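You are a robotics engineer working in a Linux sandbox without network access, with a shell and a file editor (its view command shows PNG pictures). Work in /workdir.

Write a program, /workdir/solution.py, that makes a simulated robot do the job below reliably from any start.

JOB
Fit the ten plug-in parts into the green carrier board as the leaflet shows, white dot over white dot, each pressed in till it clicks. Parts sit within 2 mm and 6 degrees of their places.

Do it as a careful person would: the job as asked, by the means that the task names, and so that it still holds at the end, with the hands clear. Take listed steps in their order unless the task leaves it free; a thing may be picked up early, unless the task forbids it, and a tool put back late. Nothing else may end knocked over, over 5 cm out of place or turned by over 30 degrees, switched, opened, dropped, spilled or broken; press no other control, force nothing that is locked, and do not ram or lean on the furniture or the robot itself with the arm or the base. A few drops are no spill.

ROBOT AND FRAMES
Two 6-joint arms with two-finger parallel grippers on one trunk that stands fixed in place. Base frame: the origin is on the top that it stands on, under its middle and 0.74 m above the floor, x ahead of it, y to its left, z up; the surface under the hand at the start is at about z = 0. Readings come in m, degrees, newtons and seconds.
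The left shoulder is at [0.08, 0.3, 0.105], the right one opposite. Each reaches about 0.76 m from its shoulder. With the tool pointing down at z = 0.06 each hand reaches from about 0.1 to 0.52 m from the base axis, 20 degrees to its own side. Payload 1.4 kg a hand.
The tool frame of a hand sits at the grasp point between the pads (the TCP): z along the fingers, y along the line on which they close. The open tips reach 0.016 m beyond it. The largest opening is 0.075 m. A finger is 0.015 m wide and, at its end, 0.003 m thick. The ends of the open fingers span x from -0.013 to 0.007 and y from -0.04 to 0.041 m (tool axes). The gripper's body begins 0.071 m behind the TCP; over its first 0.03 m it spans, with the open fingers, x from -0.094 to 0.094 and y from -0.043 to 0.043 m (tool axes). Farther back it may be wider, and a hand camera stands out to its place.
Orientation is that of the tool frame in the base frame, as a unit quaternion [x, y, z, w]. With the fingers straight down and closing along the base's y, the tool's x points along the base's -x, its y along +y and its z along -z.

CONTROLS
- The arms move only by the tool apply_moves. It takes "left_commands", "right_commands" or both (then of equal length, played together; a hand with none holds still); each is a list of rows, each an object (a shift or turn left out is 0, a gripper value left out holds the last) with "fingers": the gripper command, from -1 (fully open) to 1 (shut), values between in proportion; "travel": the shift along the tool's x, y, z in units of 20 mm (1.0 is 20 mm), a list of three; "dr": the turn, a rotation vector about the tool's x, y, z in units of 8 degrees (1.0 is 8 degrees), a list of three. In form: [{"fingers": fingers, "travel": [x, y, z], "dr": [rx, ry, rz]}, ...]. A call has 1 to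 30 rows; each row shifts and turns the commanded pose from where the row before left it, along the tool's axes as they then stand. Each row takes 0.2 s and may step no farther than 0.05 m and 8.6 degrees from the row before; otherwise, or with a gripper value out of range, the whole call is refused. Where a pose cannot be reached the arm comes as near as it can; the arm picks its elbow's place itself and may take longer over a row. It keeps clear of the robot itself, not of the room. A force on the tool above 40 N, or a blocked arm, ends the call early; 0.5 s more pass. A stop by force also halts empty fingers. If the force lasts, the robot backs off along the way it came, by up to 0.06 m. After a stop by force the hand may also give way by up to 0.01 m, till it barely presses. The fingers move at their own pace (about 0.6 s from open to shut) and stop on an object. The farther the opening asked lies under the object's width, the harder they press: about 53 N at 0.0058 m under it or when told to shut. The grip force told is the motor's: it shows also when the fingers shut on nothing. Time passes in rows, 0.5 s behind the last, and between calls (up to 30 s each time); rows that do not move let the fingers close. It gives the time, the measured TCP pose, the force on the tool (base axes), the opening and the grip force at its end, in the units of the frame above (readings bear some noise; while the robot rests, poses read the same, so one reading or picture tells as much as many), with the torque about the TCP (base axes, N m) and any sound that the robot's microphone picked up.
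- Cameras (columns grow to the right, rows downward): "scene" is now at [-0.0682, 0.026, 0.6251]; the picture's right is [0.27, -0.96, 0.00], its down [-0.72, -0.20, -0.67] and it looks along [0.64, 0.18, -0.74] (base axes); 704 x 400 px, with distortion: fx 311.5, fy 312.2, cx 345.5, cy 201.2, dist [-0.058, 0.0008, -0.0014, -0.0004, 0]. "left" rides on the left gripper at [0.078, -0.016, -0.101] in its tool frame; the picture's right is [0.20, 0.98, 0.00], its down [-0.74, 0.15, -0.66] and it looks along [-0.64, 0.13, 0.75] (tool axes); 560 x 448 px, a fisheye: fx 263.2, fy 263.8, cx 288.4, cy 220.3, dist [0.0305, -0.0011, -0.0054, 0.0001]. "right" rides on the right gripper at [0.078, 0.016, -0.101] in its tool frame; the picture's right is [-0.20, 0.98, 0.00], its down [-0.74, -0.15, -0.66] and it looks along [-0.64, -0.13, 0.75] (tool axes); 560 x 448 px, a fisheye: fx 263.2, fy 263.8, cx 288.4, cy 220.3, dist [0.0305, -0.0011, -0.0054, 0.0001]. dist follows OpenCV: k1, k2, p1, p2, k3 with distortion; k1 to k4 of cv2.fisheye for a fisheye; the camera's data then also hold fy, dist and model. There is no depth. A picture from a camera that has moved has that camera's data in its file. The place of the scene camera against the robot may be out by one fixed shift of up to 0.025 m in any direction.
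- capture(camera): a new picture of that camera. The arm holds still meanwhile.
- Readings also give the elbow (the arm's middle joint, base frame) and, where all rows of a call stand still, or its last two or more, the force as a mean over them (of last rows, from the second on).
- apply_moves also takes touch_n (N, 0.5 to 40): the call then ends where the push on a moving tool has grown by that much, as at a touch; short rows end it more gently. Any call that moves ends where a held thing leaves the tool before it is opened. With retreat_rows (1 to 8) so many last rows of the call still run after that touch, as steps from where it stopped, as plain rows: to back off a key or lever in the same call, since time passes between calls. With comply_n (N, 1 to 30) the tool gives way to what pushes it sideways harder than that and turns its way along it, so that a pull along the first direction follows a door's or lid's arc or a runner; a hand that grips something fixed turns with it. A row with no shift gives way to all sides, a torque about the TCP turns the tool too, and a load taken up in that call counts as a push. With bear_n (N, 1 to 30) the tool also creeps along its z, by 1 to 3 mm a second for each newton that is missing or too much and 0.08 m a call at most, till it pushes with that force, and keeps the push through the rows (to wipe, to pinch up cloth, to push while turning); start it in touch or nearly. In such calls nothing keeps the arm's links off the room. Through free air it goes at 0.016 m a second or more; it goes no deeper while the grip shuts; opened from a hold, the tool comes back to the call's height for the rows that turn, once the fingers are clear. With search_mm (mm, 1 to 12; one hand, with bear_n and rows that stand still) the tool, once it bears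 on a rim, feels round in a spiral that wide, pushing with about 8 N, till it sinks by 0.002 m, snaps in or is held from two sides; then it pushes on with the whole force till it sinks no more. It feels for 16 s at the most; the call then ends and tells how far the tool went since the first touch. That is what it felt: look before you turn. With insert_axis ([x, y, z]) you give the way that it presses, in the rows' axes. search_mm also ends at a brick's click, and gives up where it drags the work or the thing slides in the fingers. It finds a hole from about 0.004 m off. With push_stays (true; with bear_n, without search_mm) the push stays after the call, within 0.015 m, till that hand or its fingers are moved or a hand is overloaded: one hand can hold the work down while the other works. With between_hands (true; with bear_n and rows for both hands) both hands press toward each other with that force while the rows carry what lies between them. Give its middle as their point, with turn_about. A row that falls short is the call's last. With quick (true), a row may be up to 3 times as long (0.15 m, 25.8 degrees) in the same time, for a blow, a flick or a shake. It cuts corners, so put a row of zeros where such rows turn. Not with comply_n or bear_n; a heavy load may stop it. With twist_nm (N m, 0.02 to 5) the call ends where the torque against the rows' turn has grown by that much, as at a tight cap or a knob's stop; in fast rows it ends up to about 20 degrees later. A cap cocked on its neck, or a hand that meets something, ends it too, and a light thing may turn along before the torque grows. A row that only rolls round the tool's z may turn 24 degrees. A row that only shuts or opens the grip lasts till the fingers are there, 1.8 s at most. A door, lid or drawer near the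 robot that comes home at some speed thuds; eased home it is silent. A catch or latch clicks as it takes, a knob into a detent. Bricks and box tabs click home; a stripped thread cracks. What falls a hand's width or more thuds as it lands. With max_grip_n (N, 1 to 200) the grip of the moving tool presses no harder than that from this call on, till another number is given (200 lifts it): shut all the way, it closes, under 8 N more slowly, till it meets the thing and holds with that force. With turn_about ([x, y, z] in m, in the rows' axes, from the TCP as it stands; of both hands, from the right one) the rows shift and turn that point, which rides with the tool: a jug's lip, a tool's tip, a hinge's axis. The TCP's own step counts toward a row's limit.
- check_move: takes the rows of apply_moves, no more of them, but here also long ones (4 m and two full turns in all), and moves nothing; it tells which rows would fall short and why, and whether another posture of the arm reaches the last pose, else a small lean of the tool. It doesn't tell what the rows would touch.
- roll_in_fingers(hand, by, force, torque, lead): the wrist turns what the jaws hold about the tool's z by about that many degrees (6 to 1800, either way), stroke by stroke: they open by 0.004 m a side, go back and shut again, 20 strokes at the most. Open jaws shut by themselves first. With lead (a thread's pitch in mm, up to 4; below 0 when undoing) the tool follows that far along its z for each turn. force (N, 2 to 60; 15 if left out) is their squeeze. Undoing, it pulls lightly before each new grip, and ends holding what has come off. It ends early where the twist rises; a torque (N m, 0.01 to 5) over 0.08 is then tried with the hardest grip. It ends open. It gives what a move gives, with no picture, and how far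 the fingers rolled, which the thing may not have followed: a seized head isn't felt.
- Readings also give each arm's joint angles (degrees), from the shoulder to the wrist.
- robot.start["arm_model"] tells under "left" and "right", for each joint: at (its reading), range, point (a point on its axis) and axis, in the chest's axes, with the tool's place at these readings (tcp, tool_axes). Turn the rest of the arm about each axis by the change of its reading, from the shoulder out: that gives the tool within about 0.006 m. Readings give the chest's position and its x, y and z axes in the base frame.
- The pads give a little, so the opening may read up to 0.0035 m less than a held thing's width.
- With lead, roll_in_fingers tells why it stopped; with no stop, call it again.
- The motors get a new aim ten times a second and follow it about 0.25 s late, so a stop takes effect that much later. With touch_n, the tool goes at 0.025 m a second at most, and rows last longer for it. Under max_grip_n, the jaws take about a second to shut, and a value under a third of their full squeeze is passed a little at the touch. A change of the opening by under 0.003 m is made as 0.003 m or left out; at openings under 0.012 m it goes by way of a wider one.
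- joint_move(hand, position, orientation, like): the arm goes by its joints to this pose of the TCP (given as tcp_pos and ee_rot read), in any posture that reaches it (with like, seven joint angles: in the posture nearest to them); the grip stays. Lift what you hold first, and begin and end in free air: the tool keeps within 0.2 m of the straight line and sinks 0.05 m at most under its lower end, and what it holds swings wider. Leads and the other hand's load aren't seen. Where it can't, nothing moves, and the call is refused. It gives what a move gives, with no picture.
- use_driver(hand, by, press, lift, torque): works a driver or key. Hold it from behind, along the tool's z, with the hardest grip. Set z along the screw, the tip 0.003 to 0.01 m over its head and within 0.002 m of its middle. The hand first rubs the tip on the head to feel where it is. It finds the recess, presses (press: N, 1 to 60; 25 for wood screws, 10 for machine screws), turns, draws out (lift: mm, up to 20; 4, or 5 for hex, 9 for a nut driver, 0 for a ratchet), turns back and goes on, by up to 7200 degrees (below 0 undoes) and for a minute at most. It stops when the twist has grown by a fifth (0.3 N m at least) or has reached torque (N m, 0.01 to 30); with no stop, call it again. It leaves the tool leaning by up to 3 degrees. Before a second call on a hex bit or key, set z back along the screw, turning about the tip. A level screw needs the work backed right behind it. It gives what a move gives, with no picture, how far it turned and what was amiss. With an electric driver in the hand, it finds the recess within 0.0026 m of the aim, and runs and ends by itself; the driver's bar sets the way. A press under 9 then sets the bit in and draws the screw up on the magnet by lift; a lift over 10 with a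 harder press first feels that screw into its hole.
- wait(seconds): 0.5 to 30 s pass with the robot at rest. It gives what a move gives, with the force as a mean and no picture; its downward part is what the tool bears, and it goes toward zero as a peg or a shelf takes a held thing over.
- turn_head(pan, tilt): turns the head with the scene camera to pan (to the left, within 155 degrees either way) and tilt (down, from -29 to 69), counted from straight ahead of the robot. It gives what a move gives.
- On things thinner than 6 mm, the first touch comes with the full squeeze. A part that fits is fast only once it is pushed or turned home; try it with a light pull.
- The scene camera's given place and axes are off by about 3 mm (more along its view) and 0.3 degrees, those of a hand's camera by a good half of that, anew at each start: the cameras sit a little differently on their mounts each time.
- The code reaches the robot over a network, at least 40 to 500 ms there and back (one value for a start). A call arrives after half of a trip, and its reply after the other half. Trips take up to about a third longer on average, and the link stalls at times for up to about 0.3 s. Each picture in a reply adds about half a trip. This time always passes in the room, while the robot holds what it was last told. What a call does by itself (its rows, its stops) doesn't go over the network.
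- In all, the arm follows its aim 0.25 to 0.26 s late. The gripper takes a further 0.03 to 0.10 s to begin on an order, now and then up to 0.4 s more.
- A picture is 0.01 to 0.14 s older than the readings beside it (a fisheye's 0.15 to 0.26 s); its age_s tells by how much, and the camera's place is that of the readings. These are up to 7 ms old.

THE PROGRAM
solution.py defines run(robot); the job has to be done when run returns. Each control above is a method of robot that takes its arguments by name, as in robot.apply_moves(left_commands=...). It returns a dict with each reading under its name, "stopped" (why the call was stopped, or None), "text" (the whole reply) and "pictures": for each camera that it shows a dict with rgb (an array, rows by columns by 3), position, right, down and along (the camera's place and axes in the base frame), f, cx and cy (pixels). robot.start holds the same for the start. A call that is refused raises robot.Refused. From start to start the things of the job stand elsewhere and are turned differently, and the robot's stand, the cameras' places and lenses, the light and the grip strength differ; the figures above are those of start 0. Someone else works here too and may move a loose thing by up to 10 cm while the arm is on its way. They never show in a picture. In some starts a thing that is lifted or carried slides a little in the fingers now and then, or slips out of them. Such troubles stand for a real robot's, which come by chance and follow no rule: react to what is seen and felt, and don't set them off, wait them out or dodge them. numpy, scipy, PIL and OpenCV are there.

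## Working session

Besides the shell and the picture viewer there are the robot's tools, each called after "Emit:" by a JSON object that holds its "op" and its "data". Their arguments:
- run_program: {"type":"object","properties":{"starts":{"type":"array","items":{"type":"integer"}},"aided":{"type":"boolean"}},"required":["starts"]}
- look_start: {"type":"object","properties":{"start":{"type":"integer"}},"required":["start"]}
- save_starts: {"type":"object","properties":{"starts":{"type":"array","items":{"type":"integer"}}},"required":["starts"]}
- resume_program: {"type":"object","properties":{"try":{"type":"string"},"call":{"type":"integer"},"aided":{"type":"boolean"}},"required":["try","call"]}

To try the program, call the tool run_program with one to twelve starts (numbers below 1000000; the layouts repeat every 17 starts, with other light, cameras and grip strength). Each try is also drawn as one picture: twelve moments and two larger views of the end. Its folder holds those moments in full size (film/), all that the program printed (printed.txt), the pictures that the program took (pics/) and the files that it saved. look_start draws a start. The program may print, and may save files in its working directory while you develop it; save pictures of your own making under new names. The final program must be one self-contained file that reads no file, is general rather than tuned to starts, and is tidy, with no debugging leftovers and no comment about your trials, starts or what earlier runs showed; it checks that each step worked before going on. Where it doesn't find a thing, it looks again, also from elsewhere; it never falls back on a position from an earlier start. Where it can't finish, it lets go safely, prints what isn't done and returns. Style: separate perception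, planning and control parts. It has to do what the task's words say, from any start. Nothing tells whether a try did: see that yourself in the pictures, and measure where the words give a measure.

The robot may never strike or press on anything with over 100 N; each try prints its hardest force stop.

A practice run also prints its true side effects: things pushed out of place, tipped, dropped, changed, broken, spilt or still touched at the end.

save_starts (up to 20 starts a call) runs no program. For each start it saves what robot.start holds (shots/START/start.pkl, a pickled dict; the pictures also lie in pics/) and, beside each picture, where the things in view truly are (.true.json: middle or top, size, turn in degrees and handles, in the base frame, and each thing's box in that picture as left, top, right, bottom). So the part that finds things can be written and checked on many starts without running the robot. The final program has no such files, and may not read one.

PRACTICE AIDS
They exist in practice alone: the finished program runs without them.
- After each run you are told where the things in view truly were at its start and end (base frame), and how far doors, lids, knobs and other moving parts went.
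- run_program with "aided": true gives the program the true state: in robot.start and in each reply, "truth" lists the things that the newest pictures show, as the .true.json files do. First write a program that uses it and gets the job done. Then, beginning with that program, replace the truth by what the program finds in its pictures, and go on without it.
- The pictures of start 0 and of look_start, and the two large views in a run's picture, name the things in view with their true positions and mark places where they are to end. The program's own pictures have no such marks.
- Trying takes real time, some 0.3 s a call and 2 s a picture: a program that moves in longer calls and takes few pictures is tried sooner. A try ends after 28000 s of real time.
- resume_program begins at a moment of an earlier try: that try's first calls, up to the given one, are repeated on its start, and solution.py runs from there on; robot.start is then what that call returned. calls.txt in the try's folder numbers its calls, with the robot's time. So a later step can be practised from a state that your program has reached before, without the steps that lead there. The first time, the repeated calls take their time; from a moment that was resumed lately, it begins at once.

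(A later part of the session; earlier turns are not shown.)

```bash
cd /workdir; wc -l runs/019*/printed.txt; cut -c1-250 runs/019*/printed.txt | head -150
```

```text
372 runs/019_start6/printed.txt
[9 24s] calibrate 0.89 [-11.4 -12.1   1.    0.   -0.3  -2.8]
[9 24s]    mount 0.85 [  79.8   15.5 -101.9]
[11 30s] calibrate 0.93 [ 1.   0.1 -3.3  0.7  0.1  0.3]
[11 30s]    mount 0.84 [  79.6   15.5 -101.6]
[13 36s] calibrate 0.92 [ 0.8  2.2  0.1  0.   0.1 -0.2]
[13 36s]    mount 0.77 [  79.9   15.5 -102.2]
[15 42s] calibrate 0.89 [ 0.4  0.  -1.3  0.9 -0.  -0.3]
[15 42s]    mount 0.88 [  79.5   15.5 -101.5]
[18 56s] calibrate 0.87 [ 1.8 -0.9  0.4  0.8  0.2  0.1]
[18 56s]    mount 0.89 [  79.7   15.6 -101.7]
[20 62s] calibrate 0.92 [ 0.   1.2 -0.3  0.   0.3  0.1]
[20 62s]    mount 0.84 [  78.8   15.4 -101.1]
[20 62s] calibrated right [-0.44  0.12  0.43  0.36 -1.77 -2.92] [  79.6   15.5 -101.7]
[20 62s] set up [311.7  -9.7  18. ] y-90.0 [-19.7   8.8  -6.8] [518.  -8.   0.] y0.0
[20 62s] scene [('radi', [471.0, -106.0]), ('driv', [384.0, 163.0]), ('sens', [260.0, 210.0]), ('rela', [232.0, -278.0]), ('buzz', [216.0, -218.0]), ('driv', [195.0, -150.0]), ('proc', [167.0, -15.0]), ('proc?', [145.0, 326.0]), ('fuse', [140.0, 123.
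[20 62s] scene [('radi', [471.0, -106.0]), ('driv', [384.0, 163.0]), ('sens', [260.0, 210.0]), ('rela', [232.0, -278.0]), ('buzz', [216.0, -218.0]), ('driv', [195.0, -150.0]), ('proc', [167.0, -15.0]), ('fuse', [140.0, 123.0]), ('driv', [125.0, -169.
[20 62s] ===== 0 driver [383.8 162.8  10.3]
[20 62s]    plan left 6 w 15.10 pitch 0 cant 0 final
[25 87s] calibrate 0.92 [18.7 -2.6 10.   1.2 -2.7 -2. ]
[25 87s]    mount 0.75 [ 75.8 -15.6 -97.6]
[27 92s] calibrate 0.93 [-1.8  0.8 -0.8  0.1 -0.8  0.2]
[27 92s]    mount 0.92 [ 75.5 -15.9 -98. ]
[29 100s] calibrate 0.88 [-0.3  2.1  2.2  0.4  0.5  0.2]
[29 100s]    mount 0.91 [ 75.4 -15.9 -97.9]
[32 113s] calibrate 0.78 [-0.8  1.1 -0.3  0.2 -0.1 -0.3]
[32 113s]    mount 0.84 [ 75.6 -15.7 -97.4]
[34 120s] calibrate 0.92 [-1.5 -0.2  1.7  0.5 -0.1 -0.4]
[34 120s]    mount 0.86 [ 75.7 -15.8 -98.2]
[36 126s] calibrate 0.93 [-0.6 -0.6  0.4  0.1 -0.3 -0.2]
[36 126s]    mount 0.76 [ 75.2 -15.7 -97.1]
[36 126s] calibrated left [-0.67  0.16  0.64  2.6   1.01  1.69] [ 75.5 -15.8 -97.9]
[40 140s]    seen exactly driver 0.87 [373.8 169.8  -2.1] y-125.1 whole [('dri', 0.872, -125), ('dri', 0.686, 55)] | vs truth [-11.   6.  -3.] yaw 1 tilt 0/0
[40 140s]    plan left 6 w 15.10 pitch 0 cant 0 final
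[44 151s]    seen exactly driver 0.81 [374.3 168.2  -1.3] y-124.7 whole [('dri', 0.811, -125), ('dri', 0.698, 55)] | vs truth [-11.   4.  -2.] yaw 1 tilt 0/0
[44 151s]    plan left 6 w 15.10 pitch 0 cant 0 final
[48 156s]    grasped w 14.10 off [-0.5  0.8  0.8  0.1  0.   0.1]
[50 158s]    in hand 0.68 [-0.1  0.5  1.9  0.  -0.  -0. ] | vs truth [-11.   5.  -3.] yaw 0 tilt 0/1
[54 166s]    socket b 0.77 [-4.5  0.1  0.9] p 0.72 [  5.1  -0.1  -1.4   0.  -11.3  -0. ] OFF [ 0.   -0.    0.02 -0.   -0.22 -0.  ]
[61 175s]    LANDED aimed [0. 0.] by readings [-1.7  0.5  5.2 -0.4  0.1  0.2] F [-4.4, 5.5, 1.3] 6 [0.3, -1.5, -2] [0.3, -0.1, -1]
[62 175s]    socket b 0.76 [-3.9 -0.6 -0.5] p 0.70 [-0.1 -0.  -0.  -0.   0.  -0. ] OFF [-2.2  1.2  6.2 -0.2 -0.4  0.1]
[65 178s]    socket b 0.80 [-3.2 -0.8  0.4] p 0.76 [-0.   -0.   -0.   -0.    0.31  0.  ] OFF [-0.    0.    0.02 -0.    0.29 -0.  ]
[67 182s]    LANDED aimed [0. 0.] by readings [-0.3 -0.   3.5 -0.8  0.9 -0.2] F [-5.0, 5.6, 1.2] 1 [-0.0, 0.3, -1] [-0.0, 0.3, -1]
[68 182s]    socket b 0.74 [-3.  -0.   0.2] p 0.68 [-0.  -0.2  0.   0.  -0.  -0. ] OFF [-0.2 -0.8  4.7 -1.1  1.8 -0.3]
[71 186s]    socket b 0.75 [-3.7  1.3  1.2] p 0.69 [-0.2  0.1 -0.1  0.  -0.  -0. ] OFF [ 3.8  1.  16.  -0.4 -0.4 -0.6]
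[75 193s]    LANDED aimed [0. 0.] by readings [-0.3 -0.6  2.5 -0.8  0.8 -0.1] F [-3.6, 1.7, -0.4] 3 [0.7, 0.4, 0] [-0.1, -0.0, 1]
[76 193s]    socket b 0.74 [-3.7  0.6  0.1] p 0.69 [ 1.5 -0.6 -2.2  0.  -0.7 -0. ] OFF [-1.8 -0.5  6.2 -0.2  0.2 -0.1]
[79 197s]    socket b 0.76 [-2.8 -0.2  1.2] p 0.74 [-0.1  0.3 -0.1  0.  -0.  -0. ] OFF [ 2.1  0.3 12.2 -0.7 -0.6 -0.1]
[82 202s]    LANDED aimed [0.2 0. ] by readings [-1.   0.5  2.8 -0.9  0.4  0.2] F [-2.1, 0.9, 1.6] 2 [0.8, 0.6, 0] [0.2, 0.2, 1]
[83 202s]    socket b 0.75 [-3.2  0.5  0.4] p 0.68 [ 1.1 -0.4 -1.8  0.  -0.2 -0. ] OFF [-1.7 -0.4  5.8 -0.5  0.5  0.2]
[86 206s]    socket b 0.76 [-3.1 -0.2  1.1] p 0.72 [-0.   0.2 -0.   0.  -0.  -0. ] OFF [ 2.1  0.1 14.1 -0.9 -0.4 -0.4]
[96 218s]    LANDED aimed [0.6 0. ] by readings [-0.4 -0.5  2.4 -0.8  0.9  0. ] F [-3.5, 4.8, 1.3] 8 [1.2, -0.3, -1] [0.7, 0.6, 0]
[97 218s]    socket b 0.74 [-3.3 -0.   0. ] p 0.68 [-0.5 -0.3  0.2  0.   4.3 -0. ] OFF [-1.8 -1.   3.7 -0.4  5.3 -0.1]
[98 222s]    call left 12 {'bear_n': 28} [351.8  68.2  41.9] F [-0.5, -1.2, 23.8] w 14.10 heard: snap
[99 224s]    call left 3 {'bear_n': 1} [351.7  68.5  42.9] F [-6.0, 3.4, 11.8] w 14.10 
[100 224s]    socket b 0.74 [-4.1  0.6 -1.8] p 0.74 [ 0.01  0.    0.01  0.   -0.29 -0.  ] OFF [-0.    0.   -0.01  0.02 -0.21 -0.  ]
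[103 228s] ===== 1 driver [ 194.5 -150.3   10.3]
[103 228s]    plan right 1 w 15.10 pitch 0 cant 0 final
[110 249s]    seen exactly driver 0.84 [ 191.7 -149.4    1.5] y-28.6 whole [('dri', 0.844, -29), ('dri', 0.714, 151)] | vs truth [-6.  1.  1.] yaw 1 tilt 0/0
[110 249s]    seen processor 0.53 [-10.6  93.6   0. ] y60.0   | vs truth [-182.  109.   -1.] yaw -135 tilt 0/0
[110 249s]    plan right 1 w 15.10 pitch 0 cant 0 final
[115 256s]    grasped w 13.90 off [0.6 0.5 1.  0.1 0.2 0. ]
[117 257s]    in hand 0.85 [-0.4  0.1 -0.   0.   0.   0. ] | vs truth [-7.  1.  1.] yaw 1 tilt 0/0
[121 267s]    socket b 0.92 [ 0.7 -0.1  0.7] p 0.82 [ 0.1 -0.   0.1  0.   0.   0. ] OFF [ 0.1 -0.4 15.3 -0.2 -0.4 -0. ]
[131 280s]    LANDED aimed [0. 0.] by readings [-0.2 -0.3  4.6 -0.4 -0.4 -0. ] F [-4.4, -5.0, -0.4] 8 [-0.6, 0.2, 1] [-0.6, -0.7, 3]
[132 280s]    socket b 0.91 [ 0.2 -0.4  0.2] p 0.81 [-0.1  0.  -0.1  0.   0.  -0. ] OFF [ 0.3  0.1  5.2 -0.3 -0.5 -0.1]
[135 283s]    socket b 0.91 [ 0.9 -0.5  0.9] p 0.82 [ 0.1 -0.   0.1  0.   0.  -0. ] OFF [-0.2  0.1 12.7 -0.2 -0.3 -0.1]
[138 288s]    LANDED aimed [0.  0.2] by readings [-0.5  0.2  5.5 -0.1 -0.3  0.3] F [-4.2, -3.9, 2.0] 2 [0.1, 0.0, 2] [0.2, 0.4, 1]
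[139 288s]    socket b 0.91 [0.2 0.  0. ] p 0.81 [-0.1  0.1 -0.1  0.   0.  -0. ] OFF [ 0.3 -0.2  6.3 -0.3 -0.4  0.2]
[142 291s]    socket b 0.91 [-0.8 -0.3  0.1] p 0.83 [-0.  -0.1 -0.   0.   0.   0. ] OFF [-0.8  0.9 18.4  0.1 -0.1 -0.1]
[144 295s]    LANDED aimed [-0.4  0.2] by readings [-0.2  0.1  5.7 -0.3 -0.4 -0.1] F [-5.2, -4.4, 0.4] 1 [-0.1, 0.2, 0] [-0.1, 0.2, 0]
[145 295s]    socket b 0.91 [-0.2 -0.8  0. ] p 0.82 [ 0.   0.1  0.   0.   0.  -0. ] OFF [-0.8  0.6  6.1 -0.2 -0.2 -0.1]
[148 298s]    socket b 0.91 [ 0.5 -0.3  0.7] p 0.85 [0.1 0.  0.  0.  0.  0. ] OFF [ 1.  -1.4 11.6 -0.6 -0.5 -0.1]
[150 302s]    LANDED aimed [0.2 0.4] by readings [-0.7  0.1  2.4 -0.4 -0.2  0.2] F [1.2, 2.4, 3.9] 1 [-0.1, 0.2, 1] [-0.1, 0.2, 1]
[151 302s]    socket b 0.91 [-0.1  0.1  0.3] p 0.78 [-0.1  0.  -0.1 -0.   0.  -0. ] OFF [-0.1 -0.1  2.8 -0.4 -0.4  0.2]
[152 307s]    call right 12 {'bear_n': 28} [353.   19.7  44.5] F [3.4, 2.6, 23.2] w 14.10 heard: snap
[153 308s]    call right 3 {'bear_n': 1} [352.6  19.9  45.3] F [-8.0, -8.3, 11.1] w 14.10 
[154 308s]    socket b 0.91 [-0.7 -0.7 -1.8] p 0.80 [-0.1 -0.1 -0.1  0.   0.  -0. ] OFF [-0.6  0.3  1.5  0.6  2.1 -0.1]
[157 312s] ===== 2 driver [ 125.5 -168.8   10.3]
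[157 312s]    plan right 1 w 15.10 pitch 0 cant 0 final
[162 322s]    seen exactly driver 0.83 [ 122.8 -168.4    1.4] y-112.4 whole [('dri', 0.829, -112), ('dri', 0.704, 68), ('dri', 0.462, -22)] | vs truth [-6.  1.  1.] yaw 1 tilt 0/0
[162 322s]    plan right 1 w 15.10 pitch 0 cant 0 final
[166 328s]    grasped w 14.10 off [ 0.5 -0.2 -0.6 -0.2 -0.2 -0.1]
[168 329s]    in hand 0.85 [-0.1  0.  -0.2  0.   0.   0. ] | vs truth [-5.  0.  2.] yaw 0 tilt 0/0
[172 339s]    socket b 0.92 [-0.2 -0.3  0.3] p 0.81 [-0. -0. -0.  0.  0. -0.] OFF [-0.7  0.1 17.7  0.2  0.   0.1]
[178 347s]    LANDED aimed [0. 0.] by readings [-0.2 -0.8  4.5 -0.6 -0.8  0. ] F [-8.5, -7.4, 0.1] 5 [-0.2, 1.2, -2] [-0.1, 0.1, -1]
[179 347s]    socket b 0.92 [ 0.1 -1.1 -0.6] p 0.81 [-0.   0.1 -0.   0.   0.  -0. ] OFF [-0.5  0.   5.4 -0.5 -0.6  0.1]
[182 350s]    socket b 0.92 [0.4 0.5 0.1] p 0.82 [ 0.1 -0.   0.   0.   0.  -0. ] OFF [-0.6 -0.1 14.8 -0.3 -0.3 -0. ]
[192 363s]    LANDED aimed [0.2 0.2] by readings [-1.2  1.8  7.4 -0.2 -0.1 -0.1] F [0.0, -1.2, 2.7] 8 [0.8, -0.5, 1] [-1.2, -0.5, 1]
[193 363s]    socket b 0.92 [-0.2  0.  -0.1] p 0.82 [0. 0. 0. 0. 0. 0.] OFF [-0.5  2.3  7.6 -0.2 -0.1 -0.2]
[196 366s]    socket b 0.92 [-0.5 -0.9  0.3] p 0.81 [-0.1  0.  -0.1  0.   0.   0. ] OFF [ 0.4  1.5 14.8 -0.2 -0.2 -0.1]
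[206 378s]    LANDED aimed [ 0.2 -0.2] by readings [ 0.6  0.1  4.6 -0.4 -0.4 -0.1] F [-3.7, -4.4, 0.4] 8 [-0.1, 0.8, 2] [0.8, -0.6, 1]
[207 378s]    socket b 0.92 [-0.1 -0.8 -0.4] p 0.80 [-0.  0. -0.  0.  0. -0.] OFF [ 0.2  0.   5.2 -0.3 -0.3 -0. ]
[210 382s]    socket b 0.92 [-0.4 -0.3  0.3] p 0.82 [ 0.1 -0.1  0.   0.   0.   0. ] OFF [ 0.5 -0.3 14.  -0.3 -0.3 -0. ]
[220 394s]    LANDED aimed [-0.2 -0.6] by readings [ 0.3  0.1  4.4 -0.4 -0.5 -0. ] F [-1.2, -0.5, 0.7] 8 [0.6, -0.0, 2] [0.4, -0.0, 1]
[221 394s]    socket b 0.92 [-0.1 -0.5 -0.2] p 0.78 [-0.   0.1 -0.   0.   0.  -0. ] OFF [-0.   0.3  4.9 -0.4 -0.4 -0. ]
[224 398s]    socket b 0.92 [ 0.3 -0.7  0.2] p 0.81 [ 0.1 -0.   0.   0.   0.  -0. ] OFF [ 0.   0.4 15.9 -0.  -0.1 -0. ]
[229 405s]    LANDED aimed [-0.2 -0.8] by readings [-1.3  0.3  3.  -0.5 -0.6  0.2] F [2.6, 1.0, 2.3] 4 [0.6, 0.1, -1] [-0.2, -0.1, -2]
[230 405s]    socket b 0.92 [-0.8 -1.3  0. ] p 0.77 [-0.1  0.  -0.1  0.   0.  -0. ] OFF [-0.1  0.9  3.2 -0.7 -0.7 -0. ]
[231 409s]    call right 12 {'bear_n': 28} [353.  -25.4  42.7] F [4.4, 2.5, 23.8] w 14.10 heard: snap
[232 410s]    call right 3 {'bear_n': 1} [353.1 -25.1  43.7] F [-6.5, -6.6, 12.3] w 14.10 
[233 410s]    socket b 0.92 [-1.  -0.9 -1.9] p 0.77 [-0.1  0.  -0.1  0.   0.  -0. ] OFF [-0.3  1.3  0.2  0.6  0.8 -0.2]
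[241 427s] scene [('radi', [471.0, -106.0]), ('sens', [260.0, 210.0]), ('rela', [232.0, -278.0]), ('buzz', [216.0, -218.0]), ('proc', [167.0, -15.0]), ('fuse', [140.0, 123.0]), ('regu?', [123.0, 211.0]), ('proc?', [40.0, 1.0]), ('proc?', [145.0, 326.
[241 427s] ===== 3 regulator [123.1 210.7   9.8]
[241 427s]    plan left 0 w 34.00 pitch 0 cant 0 [160. -80.   0.] y0.0 up [0. 0. 1.]
[245 439s]    seen processor 0.42 [137.3 364.2   0. ] y30.0   | vs truth [-34. 379.  -1.] yaw -165 tilt 0/0
[245 439s]    seen regulator 0.81 [183.7 176.9   0. ] y75.0   | vs truth [-12.   2.  -0.] yaw -2 tilt 0/0
[245 439s] SETBACK the part isn't where it was seen
[249 451s] scene [('radi', [471.0, -106.0]), ('sens', [260.0, 210.0]), ('rela', [232.0, -278.0]), ('buzz', [216.0, -218.0]), ('regu', [193.0, 176.0]), ('proc', [167.0, -15.0]), ('fuse', [140.0, 123.0]), ('proc?', [40.0, 1.0]), ('buzz?', [115.0, -423.
[249 451s] ===== 3 regulator [192.5 175.8   9.8]
[249 451s]    plan left 6 w 22.00 pitch 0 cant 0 [120.  40.   0.] y-90.0 up [0. 0. 1.]
[253 463s]    seen exactly regulator 0.79 [183.9 176.1   0.6] y78.0 whole [('reg', 0.787, 78)] | vs truth [-12.   1.   0.] yaw 1 tilt 0/0
[253 463s]    plan left 6 w 22.00 pitch 0 cant 0 [120.  40.   0.] y-90.0 up [0. 0. 1.]
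[259 471s]    grasped w 21.00 off [ 1.3 -0.6 -2.1  0.6  0.2  0.1]
[261 472s]    in hand 0.64 [-0.9  0.1  1.1 -0.   0.   0. ] | vs truth [-11.   2.  -1.] yaw 1 tilt 0/0
[264 483s]    in hand: none
[266 487s] SETBACK the part isn't seen between the fingers
[266 487s] ===== 3 regulator [183.6 178.4  40. ]
[266 487s]    plan left 7 w 22.00 pitch 0 cant 0 [120. -80.   0.] y-150.0 up [0. 0. 1.]
[269 492s]    seen buzzer 0.66 [116.7  44.4   8.8] y90.0   | vs truth [-96. 264.  -0.] yaw 10 tilt 90/0
[269 492s] SETBACK the part isn't where it was seen
[273 504s] scene [('radi', [471.0, -106.0]), ('sens', [260.0, 210.0]), ('rela', [232.0, -278.0]), ('buzz', [216.0, -218.0]), ('proc', [167.0, -15.0]), ('fuse', [140.0, 123.0]), ('regu', [126.0, 38.0]), ('proc?', [40.0, 1.0]), ('buzz?', [115.0, -423.0
[273 504s] ===== 3 regulator [125.9  38.4   9.8]
[273 504s]    plan right 7 w 22.00 pitch 0 cant 0 final
[277 516s]    seen exactly regulator 0.82 [121.4  38.1   3.6] y-90.1 whole [('reg', 0.815, -90)] | vs truth [-8.  0.  3.] yaw -0 tilt 0/0
[277 516s]    seen buzzer 0.86 [-7.6 63.3  8.8] y-45.0   | vs truth [-235.  277.   -0.] yaw -5 tilt 90/0
[277 516s]    plan right 7 w 22.00 pitch 0 cant 0 final
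[281 521s]    grasped w 21.00 off [ 0.3 -0.  -0.2  0.1  0.1 -0. ]
[283 523s]    in hand 0.65 [-0.2 -0.  -0.1  0.   0.  -0. ] | vs truth [-8. -1.  4.] yaw 1 tilt 0/1
[287 532s]    socket: no part
[289 536s] SETBACK the part isn't seen between the fingers
[289 536s] ===== 3 regulator [122.2  38.2  43.5]
[289 536s]    plan right 7 w 22.00 pitch 0 cant 0 final
[292 540s] SETBACK the part isn't where it was seen
[296 553s] scene [('radi', [471.0, -106.0]), ('sens', [260.0, 210.0]), ('rela', [232.0, -278.0]), ('buzz', [216.0, -218.0]), ('proc', [167.0, -15.0]), ('fuse', [140.0, 123.0]), ('proc?', [40.0, 1.0]), ('buzz?', [-14.0, 57.0]), ('buzz?', [115.0, -423.
[299 564s]    seen buzzer 0.56 [ 20.7 -41.4   8.8] y165.0   | vs truth [-198.  187.   -0.] yaw -5 tilt 90/0
[304 583s]    seen relay 0.41 [ 128.1 -485.7    9. ] y-15.0   | vs truth [-111. -218.    0.] yaw -32 tilt 90/90
[318 632s]    seen sensor 0.23 [392.1 656.7  -0. ] y-45.0   | vs truth [128. 447.  -0.] yaw 144 tilt 0/0
[320 637s]    seen sensor 0.24 [252.  215.7  -0. ] y180.0 whole  | vs truth [-12.   6.  -0.] yaw 9 tilt 0/0
[320 637s]    seen radio 0.81 [468.3 -94.2  -0. ] y105.0 whole  | vs truth [-9. 10. -0.] yaw -3 tilt 0/0
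[332 677s]    seen relay 0.47 [ 228.9 -265.6    9. ] y15.0 whole  | vs truth [-4.  2.  0.] yaw -2 tilt 90/90
[338 698s]    seen processor 0.41 [162.3 161.4  -0. ] y-75.0   | vs truth [ -9. 176.  -1.] yaw 90 tilt 0/0
[346 723s]    seen relay 0.76 [ 127.3 -232.8    9. ] y-135.0   | vs truth [-118.   56.    0.] yaw -152 tilt 90/90
[351 738s]    seen processor 0.84 [ 60.9 646.    0. ] y-165.0   | vs truth [-110.  661.   -1.] yaw -0 tilt 0/0
[355 753s]    seen processor 0.57 [ 352.3 -657.4    0. ] y0.0   | vs truth [ 181. -642.   -1.] yaw 165 tilt 0/0
[355 753s]    seen sensor 0.20 [ 378.5 -677.4   -0. ] y180.0   | vs truth [ 115. -887.   -0.] yaw 9 tilt 0/0
[365 790s]    blob unexplained [268.9 652.4  10. ]
[365 790s] ===== 4 processor [166.8 -15.2   6.2]
[365 790s]    plan left 6 w 26.00 pitch 0 cant 0 final
[369 800s]    seen exactly processor 0.80 [162.2 -13.7   1.4] y-164.8 whole [('pro', 0.8, -165)] | vs truth [-9.  1.  1.] yaw 0 tilt 0/0
[369 800s]    plan left 6 w 26.00 pitch 0 cant 0 final
```

```bash
cd /workdir; cut -c1-220 runs/019*/printed.txt | sed -n '151,335p' | grep -v "scene \[" 
```

```text
[375 807s]    grasped w 25.00 off [-1.9 -0.6 -0.5 -0.  -0.   0.2]
[377 808s]    in hand 0.64 [-0.2  0.2 -0.1  0.   0.  -0. ] | vs truth [-7.  3.  1.] yaw 1 tilt 0/1
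[381 817s]    socket b 0.76 [-4.  -0.5  0.4] p 0.75 [-2.7  0.3  1.6 -0.   2.5 -0. ] OFF [ 5.3  1.3 15.2  0.9  1.4 -0.1]
[384 822s]    LANDED aimed [0. 0.] by readings [-0.2 -0.8  2.2 -0.7  1.  -0.2] F [-3.0, 1.3, 1.0] 2 [-0.6, 0.6, 1] [0.1, 0.0, 1]
[385 822s]    socket b 0.64 [-3.6 -0.2  0.4] p 0.67 [ 0.1 -0.   0.1 -0.   0.  -0. ] OFF [-0.7 -1.1  2.9 -0.6  1.8 -0.3]
[386 828s]    call left 12 {'bear_n': 28} [304.6  59.2  39.1] F [0.0, -1.7, 26.2] w 25.00 
[387 829s]    call left 3 {'bear_n': 1} [305.1  59.3  40.5] F [-4.7, 4.0, 12.6] w 25.00 
[390 831s]    socket b 0.64 [-2.9 -1.3  0.5] p 0.72 [ 0.6  0.2  1.5  0.  -2.8 -0. ] OFF [-2.1 -1.2  4.3  0.6 -1.5  0. ]
[400 845s]    LANDED aimed [0. 0.] by readings [ 0.6  1.9  4.7 -0.3  0.3  0.2] F [-3.0, 4.1, 1.9] 8 [1.3, -0.5, -1] [0.1, -0.6, -1]
[401 845s]    socket b 0.67 [-3.2 -1.   0. ] p 0.72 [-3.9  0.5  2.5  0.   6.1 -0. ] OFF [ 2.8  2.1  2.3 -0.5  6.1  0.1]
[402 850s]    call left 12 {'bear_n': 28} [307.   56.4  38. ] F [0.1, -2.5, 26.0] w 25.00 
[403 851s]    call left 3 {'bear_n': 1} [307.8  55.5  40.3] F [-3.9, 1.6, 13.1] w 25.00 
[404 852s]    call left 3 {} [306.2  55.   35.1] F [-1.8, -1.2, 5.3] w 25.00 heard: snap
[406 854s]    socket b 0.67 [-4.   0.1  0.4] p 0.78 [-2.1  0.   0.9  0.   2.8 -0. ] OFF [ 3.8 -0.1 -1.9  0.1  3.3  0.1]
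[411 860s]    call left 1 {} [308.2  59.1  49.5] F [1.5, -3.7, 0.7] w 25.00 heard: pop
[416 866s]    LANDED aimed [0. 0.] by readings [-0.7 -0.5  3.4  1.1 -2.1  0.4] F [-2.5, 1.2, 4.2] 8 [-3.1, 4.9, 15] [-0.6, -0.2, -1]
[417 866s]    socket b 0.66 [-3.3 -0.3 -0.2] p 0.73 [ 3.  -0.3 -2.9  0.   0.8  0. ] OFF [-5.  -0.6  7.1  1.3 -0.6  0.4]
[418 866s]    socket b 0.67 [-3.3 -0.2 -0.2] p 0.72 [-0. -0. -0.  0. -0.  0.] OFF [-5.  -0.7  7.   1.3 -0.7  0.5]
[421 871s] ===== 5 sensor [259.7 210.3   8.9]
[421 871s]    plan left 1 w 9.50 pitch 0 cant 0 final
[424 876s]    seen exactly sensor 0.78 [251.9 214.5  -0.4] y173.0 whole [('sen', 0.778, 173)] | vs truth [-12.   5.  -1.] yaw 2 tilt 0/0
[424 876s]    plan left 1 w 9.50 pitch 0 cant 0 final
[430 884s] SETBACK the fingers haven't closed on the part as planned
[430 884s] ===== 5 sensor [251.9 214.6   8.4]
[430 884s]    plan left 1 w 9.50 pitch 0 cant 0 final
[433 886s]    seen exactly sensor 0.75 [251.6 215.5   0.2] y173.7 whole [('sen', 0.754, 174)] | vs truth [-12.   5.   0.] yaw 2 tilt 0/0
[433 886s]    plan left 1 w 9.50 pitch 0 cant 0 final
[437 891s]    grasped w 9.00 off [ 0.7  0.6 -0.5 -0.  -0.1 -0.1]
[439 892s]    in hand 0.92 [-2.2  0.3  1.1  0.  -0.  -0. ] | vs truth [-12.   3.  -1.] yaw 1 tilt 0/0
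[444 904s]    socket b 0.85 [-0.7 -0.6 -0.2] p 0.95 [ 0.3 -0.1  0.2  0.  -0.  -0. ] OFF [ 0.9  1.6 18.4  0.4  0.  -0. ]
[451 914s]    LANDED aimed [0. 0.] by readings [-0.1 -0.6  3.5 -0.7  0.6  0. ] F [-6.7, 6.8, -1.8] 6 [-0.6, -1.3, -2] [0.2, -0.1, -1]
[452 914s]    socket b 0.84 [-1.  -1.1 -1.4] p 0.90 [ 0.1 -0.1  0.1  0.   0.  -0. ] OFF [ 0.3 -0.3  4.5 -0.6  0.6  0. ]
[455 917s]    socket b 0.84 [-0.5 -0.3 -0.6] p 0.93 [-0.1  0.  -0.   0.  -0.  -0. ] OFF [ 0.4  0.4 14.6 -0.1  0.5 -0.1]
[458 922s]    LANDED aimed [0. 0.] by readings [-0.3 -1.1  5.4 -0.5  0.6  0.2] F [-3.7, 4.7, 0.5] 2 [-0.8, 1.2, -1] [-0.3, 0.3, 0]
[459 922s]    socket b 0.83 [-0.9 -0.6 -1. ] p 0.90 [-0.  -0.1 -0.   0.  -0.  -0. ] OFF [ 0.2 -0.8  5.9 -0.4  0.5  0. ]
[462 926s]    socket b 0.85 [-1.1 -0.4 -0.6] p 0.93 [-0.1  0.1 -0.1  0.  -0.  -0. ] OFF [ 0.5  0.4 17.1 -0.   0.3 -0.2]
[465 931s]    LANDED aimed [0.  0.2] by readings [-0.2 -0.1  3.6 -0.8  0.4  0.2] F [-1.6, 0.9, 1.2] 2 [-1.4, 0.0, -1] [0.2, -0.1, 0]
[466 931s]    socket b 0.83 [-1.1 -0.2 -0.9] p 0.89 [ 0.1 -0.1  0.1  0.  -0.  -0. ] OFF [-0.1 -0.5  3.9 -0.9  0.4  0.1]
[469 934s]    socket b 0.84 [ 0.1 -1.8 -0.3] p 0.93 [-0.1  0.  -0.1  0.  -0.  -0. ] OFF [-0.3  1.  15.  -0.3  0.6  0.1]
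[473 940s]    LANDED aimed [0.  0.4] by readings [-0.2  0.1  4.1 -0.7  0.5  0.1] F [-2.3, 2.6, 1.1] 3 [-0.2, 0.6, 0] [-0.1, -0.3, 1]
[474 940s]    socket b 0.84 [-0.2 -1.3 -1. ] p 0.89 [ 0.2 -0.   0.1  0.  -0.  -0. ] OFF [ 0.1 -0.5  4.7 -0.7  0.5  0.1]
[477 944s]    socket b 0.85 [-0.4 -1.4 -0.3] p 0.94 [-0.1  0.1 -0.1 -0.  -0.  -0. ] OFF [ 0.8  2.3 17.7  0.1  0.2  0.1]
[487 956s]    LANDED aimed [0.  0.6] by readings [-0.3 -0.3  2.2 -0.7  0.5  0.1] F [-2.8, 3.6, 0.7] 8 [-0.5, -0.4, 0] [0.5, -0.1, 1]
[488 956s]    socket b 0.83 [-0.7 -1.  -0.8] p 0.89 [ 0.  -0.1  0.   0.  -0.  -0. ] OFF [-0.  -0.7  2.7 -0.8  0.5  0.1]
[489 960s]    call left 12 {'bear_n': 28} [305.1 -15.1  41.6] F [3.0, -1.3, 23.4] w 9.00 heard: snap
[490 961s]    call left 3 {'bear_n': 1} [305.1 -14.8  42.8] F [-4.2, 4.8, 11.7] w 9.00 
[491 961s]    socket b 0.83 [ 0.2 -1.6 -2.9] p 0.88 [ 0.  0.  0.  0. -0. -0.] OFF [ 0.4 -0.6  1.4 -0.5 -1.2  0.2]
[494 966s] ===== 6 radio [468.3 -94.2   9.9]
[494 966s]    plan right 7 w 20.00 pitch 0 cant 0 final
[501 990s]    seen exactly radio 0.77 [470.1 -97.3   2.4] y108.3 whole [('rad', 0.766, 108)] | vs truth [-7.  7.  2.] yaw 0 tilt 0/0
[501 990s]    plan right 7 w 20.00 pitch 0 cant 0 final
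[507 997s]    grasped w 19.00 off [-0.5  1.4 -2.7 -0.3 -0.1  0. ]
[509 999s]    in hand 0.64 [0.1 0.1 0.  0.  0.  0. ] | vs truth [-7.  6.  3.] yaw 1 tilt 1/1
[514 1012s]    socket b 0.72 [ 0.5  0.7 -0. ] p 0.66 [-0.   0.1  0.   0.   0.  -0. ] OFF [-0.5  0.9 19.8 -0.2  0.2  0.2]
[516 1016s]    LANDED aimed [0. 0.] by readings [ 0.5 -0.4  3.4 -0.5 -0.5 -0.1] F [-1.5, -2.0, 2.8] 1 [-0.4, -0.3, -1] [-0.4, -0.3, -1]
[517 1016s]    socket b 0.64 [ 0.8  0.7 -0.6] p 0.66 [0.1 0.  0.1 0.  0.  0. ] OFF [ 0.2 -0.3  3.5 -0.2 -0.2  0. ]
[518 1021s]    call right 12 {'bear_n': 28} [307.6 -73.2  33.9] F [1.2, 3.8, 25.8] w 19.00 heard: snap
[519 1023s]    call right 3 {'bear_n': 1} [308.2 -72.4  36. ] F [-4.0, -3.2, 13.0] w 19.00 
[520 1023s]    socket b 0.64 [ 1.2  1.5 -2. ] p 0.60 [-0.  -0.1 -0.   0.   0.   0. ] OFF [ 0.2 -0.   2.3  0.5 -0.1  0.2]
[523 1028s] ===== 9 buzzer [ 216.1 -218.3    8.5]
[523 1028s]    plan right 1 w 17.50 pitch 0 cant 0 final
[527 1034s]    seen exactly buzzer 0.97 [ 216.4 -218.4   -1. ] y8.1 whole [('buz', 0.966, 8), ('buz', 0.844, 168), ('buz', 0.834, -13), ('buz', 0.681, -99), ('buz', 0.678, 81)] | vs truth [-5.  2. -1.] yaw -12 tilt 0/0
[527 1034s]    plan right 1 w 17.50 pitch 0 cant 0 final
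[533 1042s]    grasped w 16.30 off [ 0.4 -0.4 -0.6  0.4 -0.1  0.1]
[535 1044s]    in hand 0.90 [-1.5 -0.4  0.9 -0.   0.  -0. ] | vs truth [-5.  3. -3.] yaw 9 tilt 0/1
[539 1053s]    socket b 0.84 [ 0.6 -0.4 -0.4] p 0.78 [-0.1  0.  -0.1  0.   0.  -0. ] OFF [-0.6  1.9 19.1  0.7  0.3 -0. ]
[543 1059s]    LANDED aimed [0. 0.] by readings [ 0.2 -0.9  3.2 -0.9 -0.8 -0. ] F [-1.1, -1.6, 1.7] 3 [-0.6, -0.1, -1] [0.2, 0.3, -1]
[544 1059s]    socket b 0.81 [ 0.1 -0.8 -1. ] p 0.81 [ 5.5  0.1 -2.9 -0.  -7.4  0. ] OFF [ 0.5 -2.5  7.   6.6 -0.7  0. ]
[547 1062s]    socket b 0.85 [ 1.4 -0.7  0. ] p 0.74 [-0.2  0.1 -0.1 -0.   0.  -0. ] OFF [-1.2  1.4 18.5  1.   0.5 -0.2]
[549 1066s]    LANDED aimed [0. 0.] by readings [ 0.3 -0.   3.1 -0.7 -0.7  0.1] F [-5.6, -3.8, 0.6] 1 [-0.3, 0.3, -2] [-0.3, 0.3, -2]
[550 1066s]    socket b 0.83 [ 1.6 -0.5 -0.7] p 0.74 [ 3.3  0.3 -3.2 -0.  -2.9  0. ] OFF [-0.3 -1.8  7.3  2.3 -0.7  0.1]
[553 1069s]    socket b 0.85 [ 1.7 -0.7  0.1] p 0.85 [-0.    0.    0.   -0.    0.22 -0.  ] OFF [-0.   -0.    0.02 -0.21  0.   -0.  ]
[555 1073s]    LANDED aimed [0. 0.] by readings [ 0.3  0.3  4.9 -0.7 -0.4 -0.2] F [-5.0, -3.6, 2.4] 1 [0.2, 0.2, -1] [0.2, 0.2, -1]
[556 1073s]    socket b 0.81 [ 0.4 -0.1 -1.2] p 0.77 [ 7.5  1.2 -6.7 -0.  -7.6  0. ] OFF [ 0.3 -4.7 13.   6.6 -0.4 -0.2]
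[559 1076s]    socket b 0.85 [ 1.  -0.4 -0.5] p 0.78 [-1.2 -0.3 -0.8 -0.   0.  -0. ] OFF [-0.9  2.4 18.9  0.9  0.5 -0.2]
[565 1085s]    LANDED aimed [0.  0.2] by readings [-0.1 -1.3  3.  -1.2 -0.9  0. ] F [-2.8, -3.7, 0.8] 5 [0.5, 0.1, -1] [-0.2, -0.1, -2]
[566 1085s]    socket b 0.83 [ 0.7 -1.4 -0.2] p 0.82 [-1.5  0.   0.2 -0.   7.  -0. ] OFF [ 0.1 -2.   2.8 -8.1 -0.9 -0.2]
[567 1089s]    call right 12 {'bear_n': 28} [265.1 -66.2  40.5] F [4.8, 0.7, 25.6] w 16.50 
[568 1090s]    call right 3 {'bear_n': 1} [265.9 -65.1  42.6] F [1.3, -3.1, 13.8] w 16.50 
[571 1092s]    socket b 0.78 [-0.3 -0.5 -0.6] p 0.85 [-0.3 -0.1 -0.2  0.   0.  -0. ] OFF [ 0.1 -1.3  1.9 -0.1 -1.   0.8]
[576 1100s]    LANDED aimed [0. 0.] by readings [ 1.3 -1.   1.6 -1.3 -1.  -0.1] F [-4.8, -4.1, 1.3] 4 [0.3, -1.1, -2] [0.3, -0.3, -1]
[577 1100s]    socket b 0.79 [ 0.7 -0.1 -1. ] p 0.85 [ 0.   0.1  0.   0.   0.  -0. ] OFF [ 0.3 -1.3  1.7 -1.2 -0.9  0. ]
[578 1104s]    call right 12 {'bear_n': 28} [262.4 -66.   39.9] F [2.6, 0.7, 24.7] w 16.30 heard: snap
[579 1105s]    call right 3 {'bear_n': 1} [263.4 -64.9  41.8] F [-2.0, -3.3, 12.4] w 16.30 
[580 1105s]    socket b 0.79 [-0.5 -0.8 -2. ] p 0.82 [ 0.2 -0.1  0.1 -0.   0.  -0. ] OFF [ 0.1 -1.2  0.2 -1.5  0.7 -0.3]
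[581 1107s]    call right 1 {} [262.7 -65.4  34.9] F [0.2, 0.0, -0.1] w 26.40 stopped in row 1 (right hand): the force on the tool passed its limit at 40 N (the readings are from after the stop); the commanded pose is no
[583 1110s] SETBACK stopped in row 1 (right hand): the force on the tool passed its limit at 40 N (the readings are from after the stop); the commanded pose is now the measured one
[583 1110s] ===== 9 buzzer [ 216.7 -217.2   39.4]
[583 1110s]    plan right 1 w 17.50 pitch 0 cant 0 final
[587 1118s] SETBACK the part isn't where it was seen
[591 1129s] ===== 9 buzzer [ 23.  -33.2   8.8]
[591 1129s]    no plan
[594 1142s]    seen fuse 0.14 [22.3 19.6  0. ] y90.0   | vs truth [-121. -104.    5.] yaw 18 tilt 0/90
[594 1142s] SETBACK the part isn't where it was seen
[598 1155s] ===== 9 buzzer [-13.6  57.3   8.8]
[598 1155s]    no plan
[598 1155s] SETBACK there is no clear way
[600 1159s] ===== 9 buzzer [-13.6  57.3   8.8]
[600 1159s]    no plan
[600 1159s] SETBACK there is no clear way
[602 1162s] ===== 9 buzzer [-13.6  57.3   8.8]
[602 1162s]    no plan
[602 1162s] SETBACK there is no clear way
[604 1166s] ===== 9 buzzer [-13.6  57.3   8.8]
[604 1166s]    no plan
[604 1166s] SETBACK there is no clear way
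[606 1170s] ===== 9 buzzer [-13.6  57.3   8.8]
[606 1170s]    no plan
[606 1170s] SETBACK there is no clear way
[608 1173s] ===== 9 buzzer [-13.6  57.3   8.8]
[608 1173s]    no plan
[608 1173s] SETBACK there is no clear way
[610 1176s] ===== 9 buzzer [-13.6  57.3   8.8]
[610 1176s]    no plan
[610 1176s] SETBACK there is no clear way
[612 1180s] ===== 9 buzzer [-13.6  57.3   8.8]
[612 1180s]    no plan
[612 1180s] SETBACK there is no clear way
[614 1184s] ===== 9 buzzer [-13.6  57.3   8.8]
[614 1184s]    no plan
[614 1184s] SETBACK there is no clear way
[614 1184s] ===== 7 relay [ 232.1 -277.7    9. ]
[614 1184s]    plan right 18 w 24.00 pitch -36 cant 0 [ 320. -240.    0.] y60.0 up [0. 0. 1.]
[617 1193s]    seen exactly relay 0.69 [ 226.4 -264.    11.3] y18.4 whole [('rel', 0.689, -162), ('rel', 0.587, 165)] | vs truth [-6.  4.  2.] yaw 1 tilt 90/90
[617 1193s]    plan right 18 w 24.00 pitch -36 cant 0 [ 320. -240.    0.] y60.0 up [0. 0. 1.]
[621 1200s]    grasped w 23.20 off [ 0.1 -0.2  0.6  0.1  3.1  0.1]
[623 1201s]    in hand 0.92 [-0.8 -0.1  0.2 -0.  -0.   0. ] | vs truth [-5.  2.  2.] yaw 1 tilt 90/90
[626 1213s]    in hand 0.92 [-0.   0.1  0.  -0.  -0.   0. ] | vs truth [-5.  4. -1.] yaw 1 tilt 7/7
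[630 1219s] ===== 7 relay [ 320.  -240.    12.5]
[630 1219s]    plan right 0 w 24.00 pitch 0 cant 0 final
[633 1226s]    seen exactly relay 0.88 [ 320.1 -239.9   -2.4] y60.1 whole [('rel', 0.878, 60), ('rel', 0.877, 60), ('rel', 0.474, 170)] | vs truth [-4.  2. -3.] yaw 1 tilt 0/0
[633 1226s]    plan right 0 w 24.00 pitch 0 cant 0 final
[638 1232s]    grasped w 23.00 off [ 0.4 -0.6 -0.9  0.2  0.1  0.3]
[640 1234s]    in hand 0.89 [-0.8 -0.3  1.1 -0.  -0.   0. ] | vs truth [-3.  2. -3.] yaw 1 tilt 0/0
[644 1242s]    socket b 0.78 [ 0.  -1.1  0.7] p 0.82 [ 0.1 -0.3  0.   0.   0.   0. ] OFF [-0.4  0.4 14.4  0.   0.2 -0.2]
[652 1252s]    LANDED aimed [0. 0.] by readings [-0.9  0.7  3.   0.7  1.   0. ] F [-2.4, -4.0, 1.7] 7 [-0.2, 0.4, -4] [0.4, -0.3, 1]
[653 1252s]    socket b 0.76 [ 0.1 -0.6  0.7] p 0.92 [ 3.2  0.7 -3.   0.  -3.7  0. ] OFF [-0.2  2.4  6.2 -2.9  1.1  0.1]
[656 1254s]    socket b 0.79 [ 1.2 -0.7  1.1] p 0.82 [-0.1  0.  -0.1 -0.   0.   0. ] OFF [ 1.5 -1.6 17.4 -0.8 -0.3 -0.1]
[666 1267s]    LANDED aimed [0. 0.] by readings [0.3 0.4 1.7 0.5 1.1 0.1] F [-5.1, -6.9, -1.7] 8 [-0.4, 1.5, 0] [-1.6, 2.2, -1]
[667 1267s]    socket b 0.79 [ 1.  -1.4  0.9] p 0.78 [ 0.1  0.2  0.1 -0.  -0.  -0. ] OFF [ 0.3 -0.3  2.1  0.6  1.   0. ]
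[668 1271s]    call right 12 {'bear_n': 28} [264.7  51.1  42.9] F [2.9, 3.2, 22.7] w 23.00 heard: snap
[669 1272s]    call right 3 {'bear_n': 1} [265.1  50.9  43.6] F [-4.1, -5.5, 12.0] w 23.00 
[670 1272s]    socket b 0.81 [-0.4 -0.6 -0.9] p 0.89 [-0.1  0.  -0.1  0.   0.  -0. ] OFF [ 0.7 -0.6  0.1  0.3 -1.  -0.2]
[673 1276s] ===== 8 fuse [140.4 122.8   5. ]
[673 1276s]    plan left 35 w 22.00 pitch 48 cant 0 [140.4 122.8   0. ] y-60.0 up [0. 0. 1.]
[680 1302s]    seen exactly fuse 0.59 [142.3 124.   -6.6] y85.5  [('fus', 0.591, 85), ('fus', 0.586, 94), ('fus', 0.571, 79), ('fus', 0.552, 126), ('fus', 0.514, 59)] | vs truth [-1.  0. -2.] yaw 13 tilt 0/90
[680 1302s]    plan left 7 w 10.00 pitch 0 cant 0 final
[684 1313s]    seen exactly fuse 0.88 [124.1 127.3   1.4] y72.7 whole [('fus', 0.881, 73), ('fus', 0.828, -14), ('fus', 0.822, -106), ('fus', 0.813, 165), ('fus', 0.462, 96)] | vs truth [-9.  0. -4.] yaw 1 tilt 90/90
[684 1313s]    plan left 12 w 22.00 pitch 0 cant 13 [275.  231.3   5. ] y150.0 up [0. 1. 0.]
[687 1320s]    seen exactly fuse 0.92 [125.1 130.4   0.7] y72.8 whole [('fus', 0.922, 73), ('fus', 0.871, -108), ('fus', 0.834, 163), ('fus', 0.828, 162), ('fus', 0.82, -16)] | vs truth [-8.  3. -4.] yaw 1 tilt 90/90
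[687 1320s]    plan left 12 w 22.00 pitch 0 cant 13 [275.  231.3   5. ] y150.0 up [0. 1. 0.]
[693 1329s]    grasped w 21.10 off [0.   0.   0.01 0.22 0.   0.  ]
[695 1330s]    in hand 0.72 [ 0.1  0.6  0.2  0.   0.  -0. ] | vs truth [-8.  5. -4.] yaw 1 tilt 90/90
[697 1335s]    in hand 0.70 [-0.1  0.  -0.   0.   0.  -0. ] | vs truth [-12.   7.  -6.] yaw 1 tilt 90/90
[701 1342s] ===== 8 fuse [280. 240.   5.]
[701 1342s]    plan left 18 w 22.00 pitch -36 cant 0 [280. 240.   0.] y30.0 up [0. 0. 1.]
[704 1347s]    seen exactly fuse 0.60 [277.5 227.    5.8] y151.4 whole [('fus', 0.603, 151), ('fus', 0.539, -121), ('fus', 0.534, 65), ('fus', 0.532, -27), ('fus', 0.495, -21)] | vs truth [-16.   3.   1.] yaw 0 tilt 90/9
[704 1347s]    plan left 18 w 22.00 pitch -36 cant 0 [282.3 235.8   0. ] y30.0 up [0. 0. 1.]
[710 1356s]    grasped w 20.80 off [-0.6  1.9  2.3 -0.3  3.1 -0. ]
[712 1358s]    in hand 0.93 [ 3.1  0.7  2.8  0.  -8.7 -0. ] | vs truth [-16.   2.  -2.] yaw 1 tilt 81/89
[715 1367s]    in hand 0.92 [-0.4  0.1 -0.2  0.   0.  -0. ] | vs truth [-10.  -1.  -2.] yaw -0 tilt 0/8
[719 1374s] ===== 8 fuse [282.3 235.8  10. ]
[719 1374s]    plan left 6 w 10.00 pitch 0 cant 0 final
[723 1382s]    seen exactly fuse 0.40 [282.  241.6  -2.5] y32.1 whole [('fus', 0.401, 32), ('fus', 0.377, 32), ('fus', 0.299, 160), ('fus', 0.277, 52)] | vs truth [-13.   4.  -2.] yaw 2 tilt 0/0
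[723 1382s] SETBACK the part isn't where it was seen
[727 1393s] ===== 8 fuse [290.6 238.3  10. ]
[727 1393s]    plan left 6 w 10.00 pitch 0 cant 0 final
[731 1402s]    seen exactly fuse 0.36 [282.6 242.5  18.4] y31.3 whole [('fus', 0.365, 31), ('fus', 0.365, 32), ('fus', 0.252, -150), ('fus', 0.236, 51)] | vs truth [-12.   5.  -2.] yaw -69 tilt 180/0
[731 1402s] SETBACK the part isn't where it was seen
[735 1412s] ===== 8 fuse [290.5 238.4  10. ]
[735 1412s]    plan left 6 w 10.00 pitch 0 cant 0 final
[739 1421s]    seen exactly fuse 0.35 [282.7 242.6  18.5] y31.2 whole [('fus', 0.355, 31), ('fus', 0.353, 32), ('fus', 0.25, 47), ('fus', 0.223, -130)] | vs truth [-12.   5.  -2.] yaw -70 tilt 180/0
[739 1421s] SETBACK the part isn't where it was seen
```

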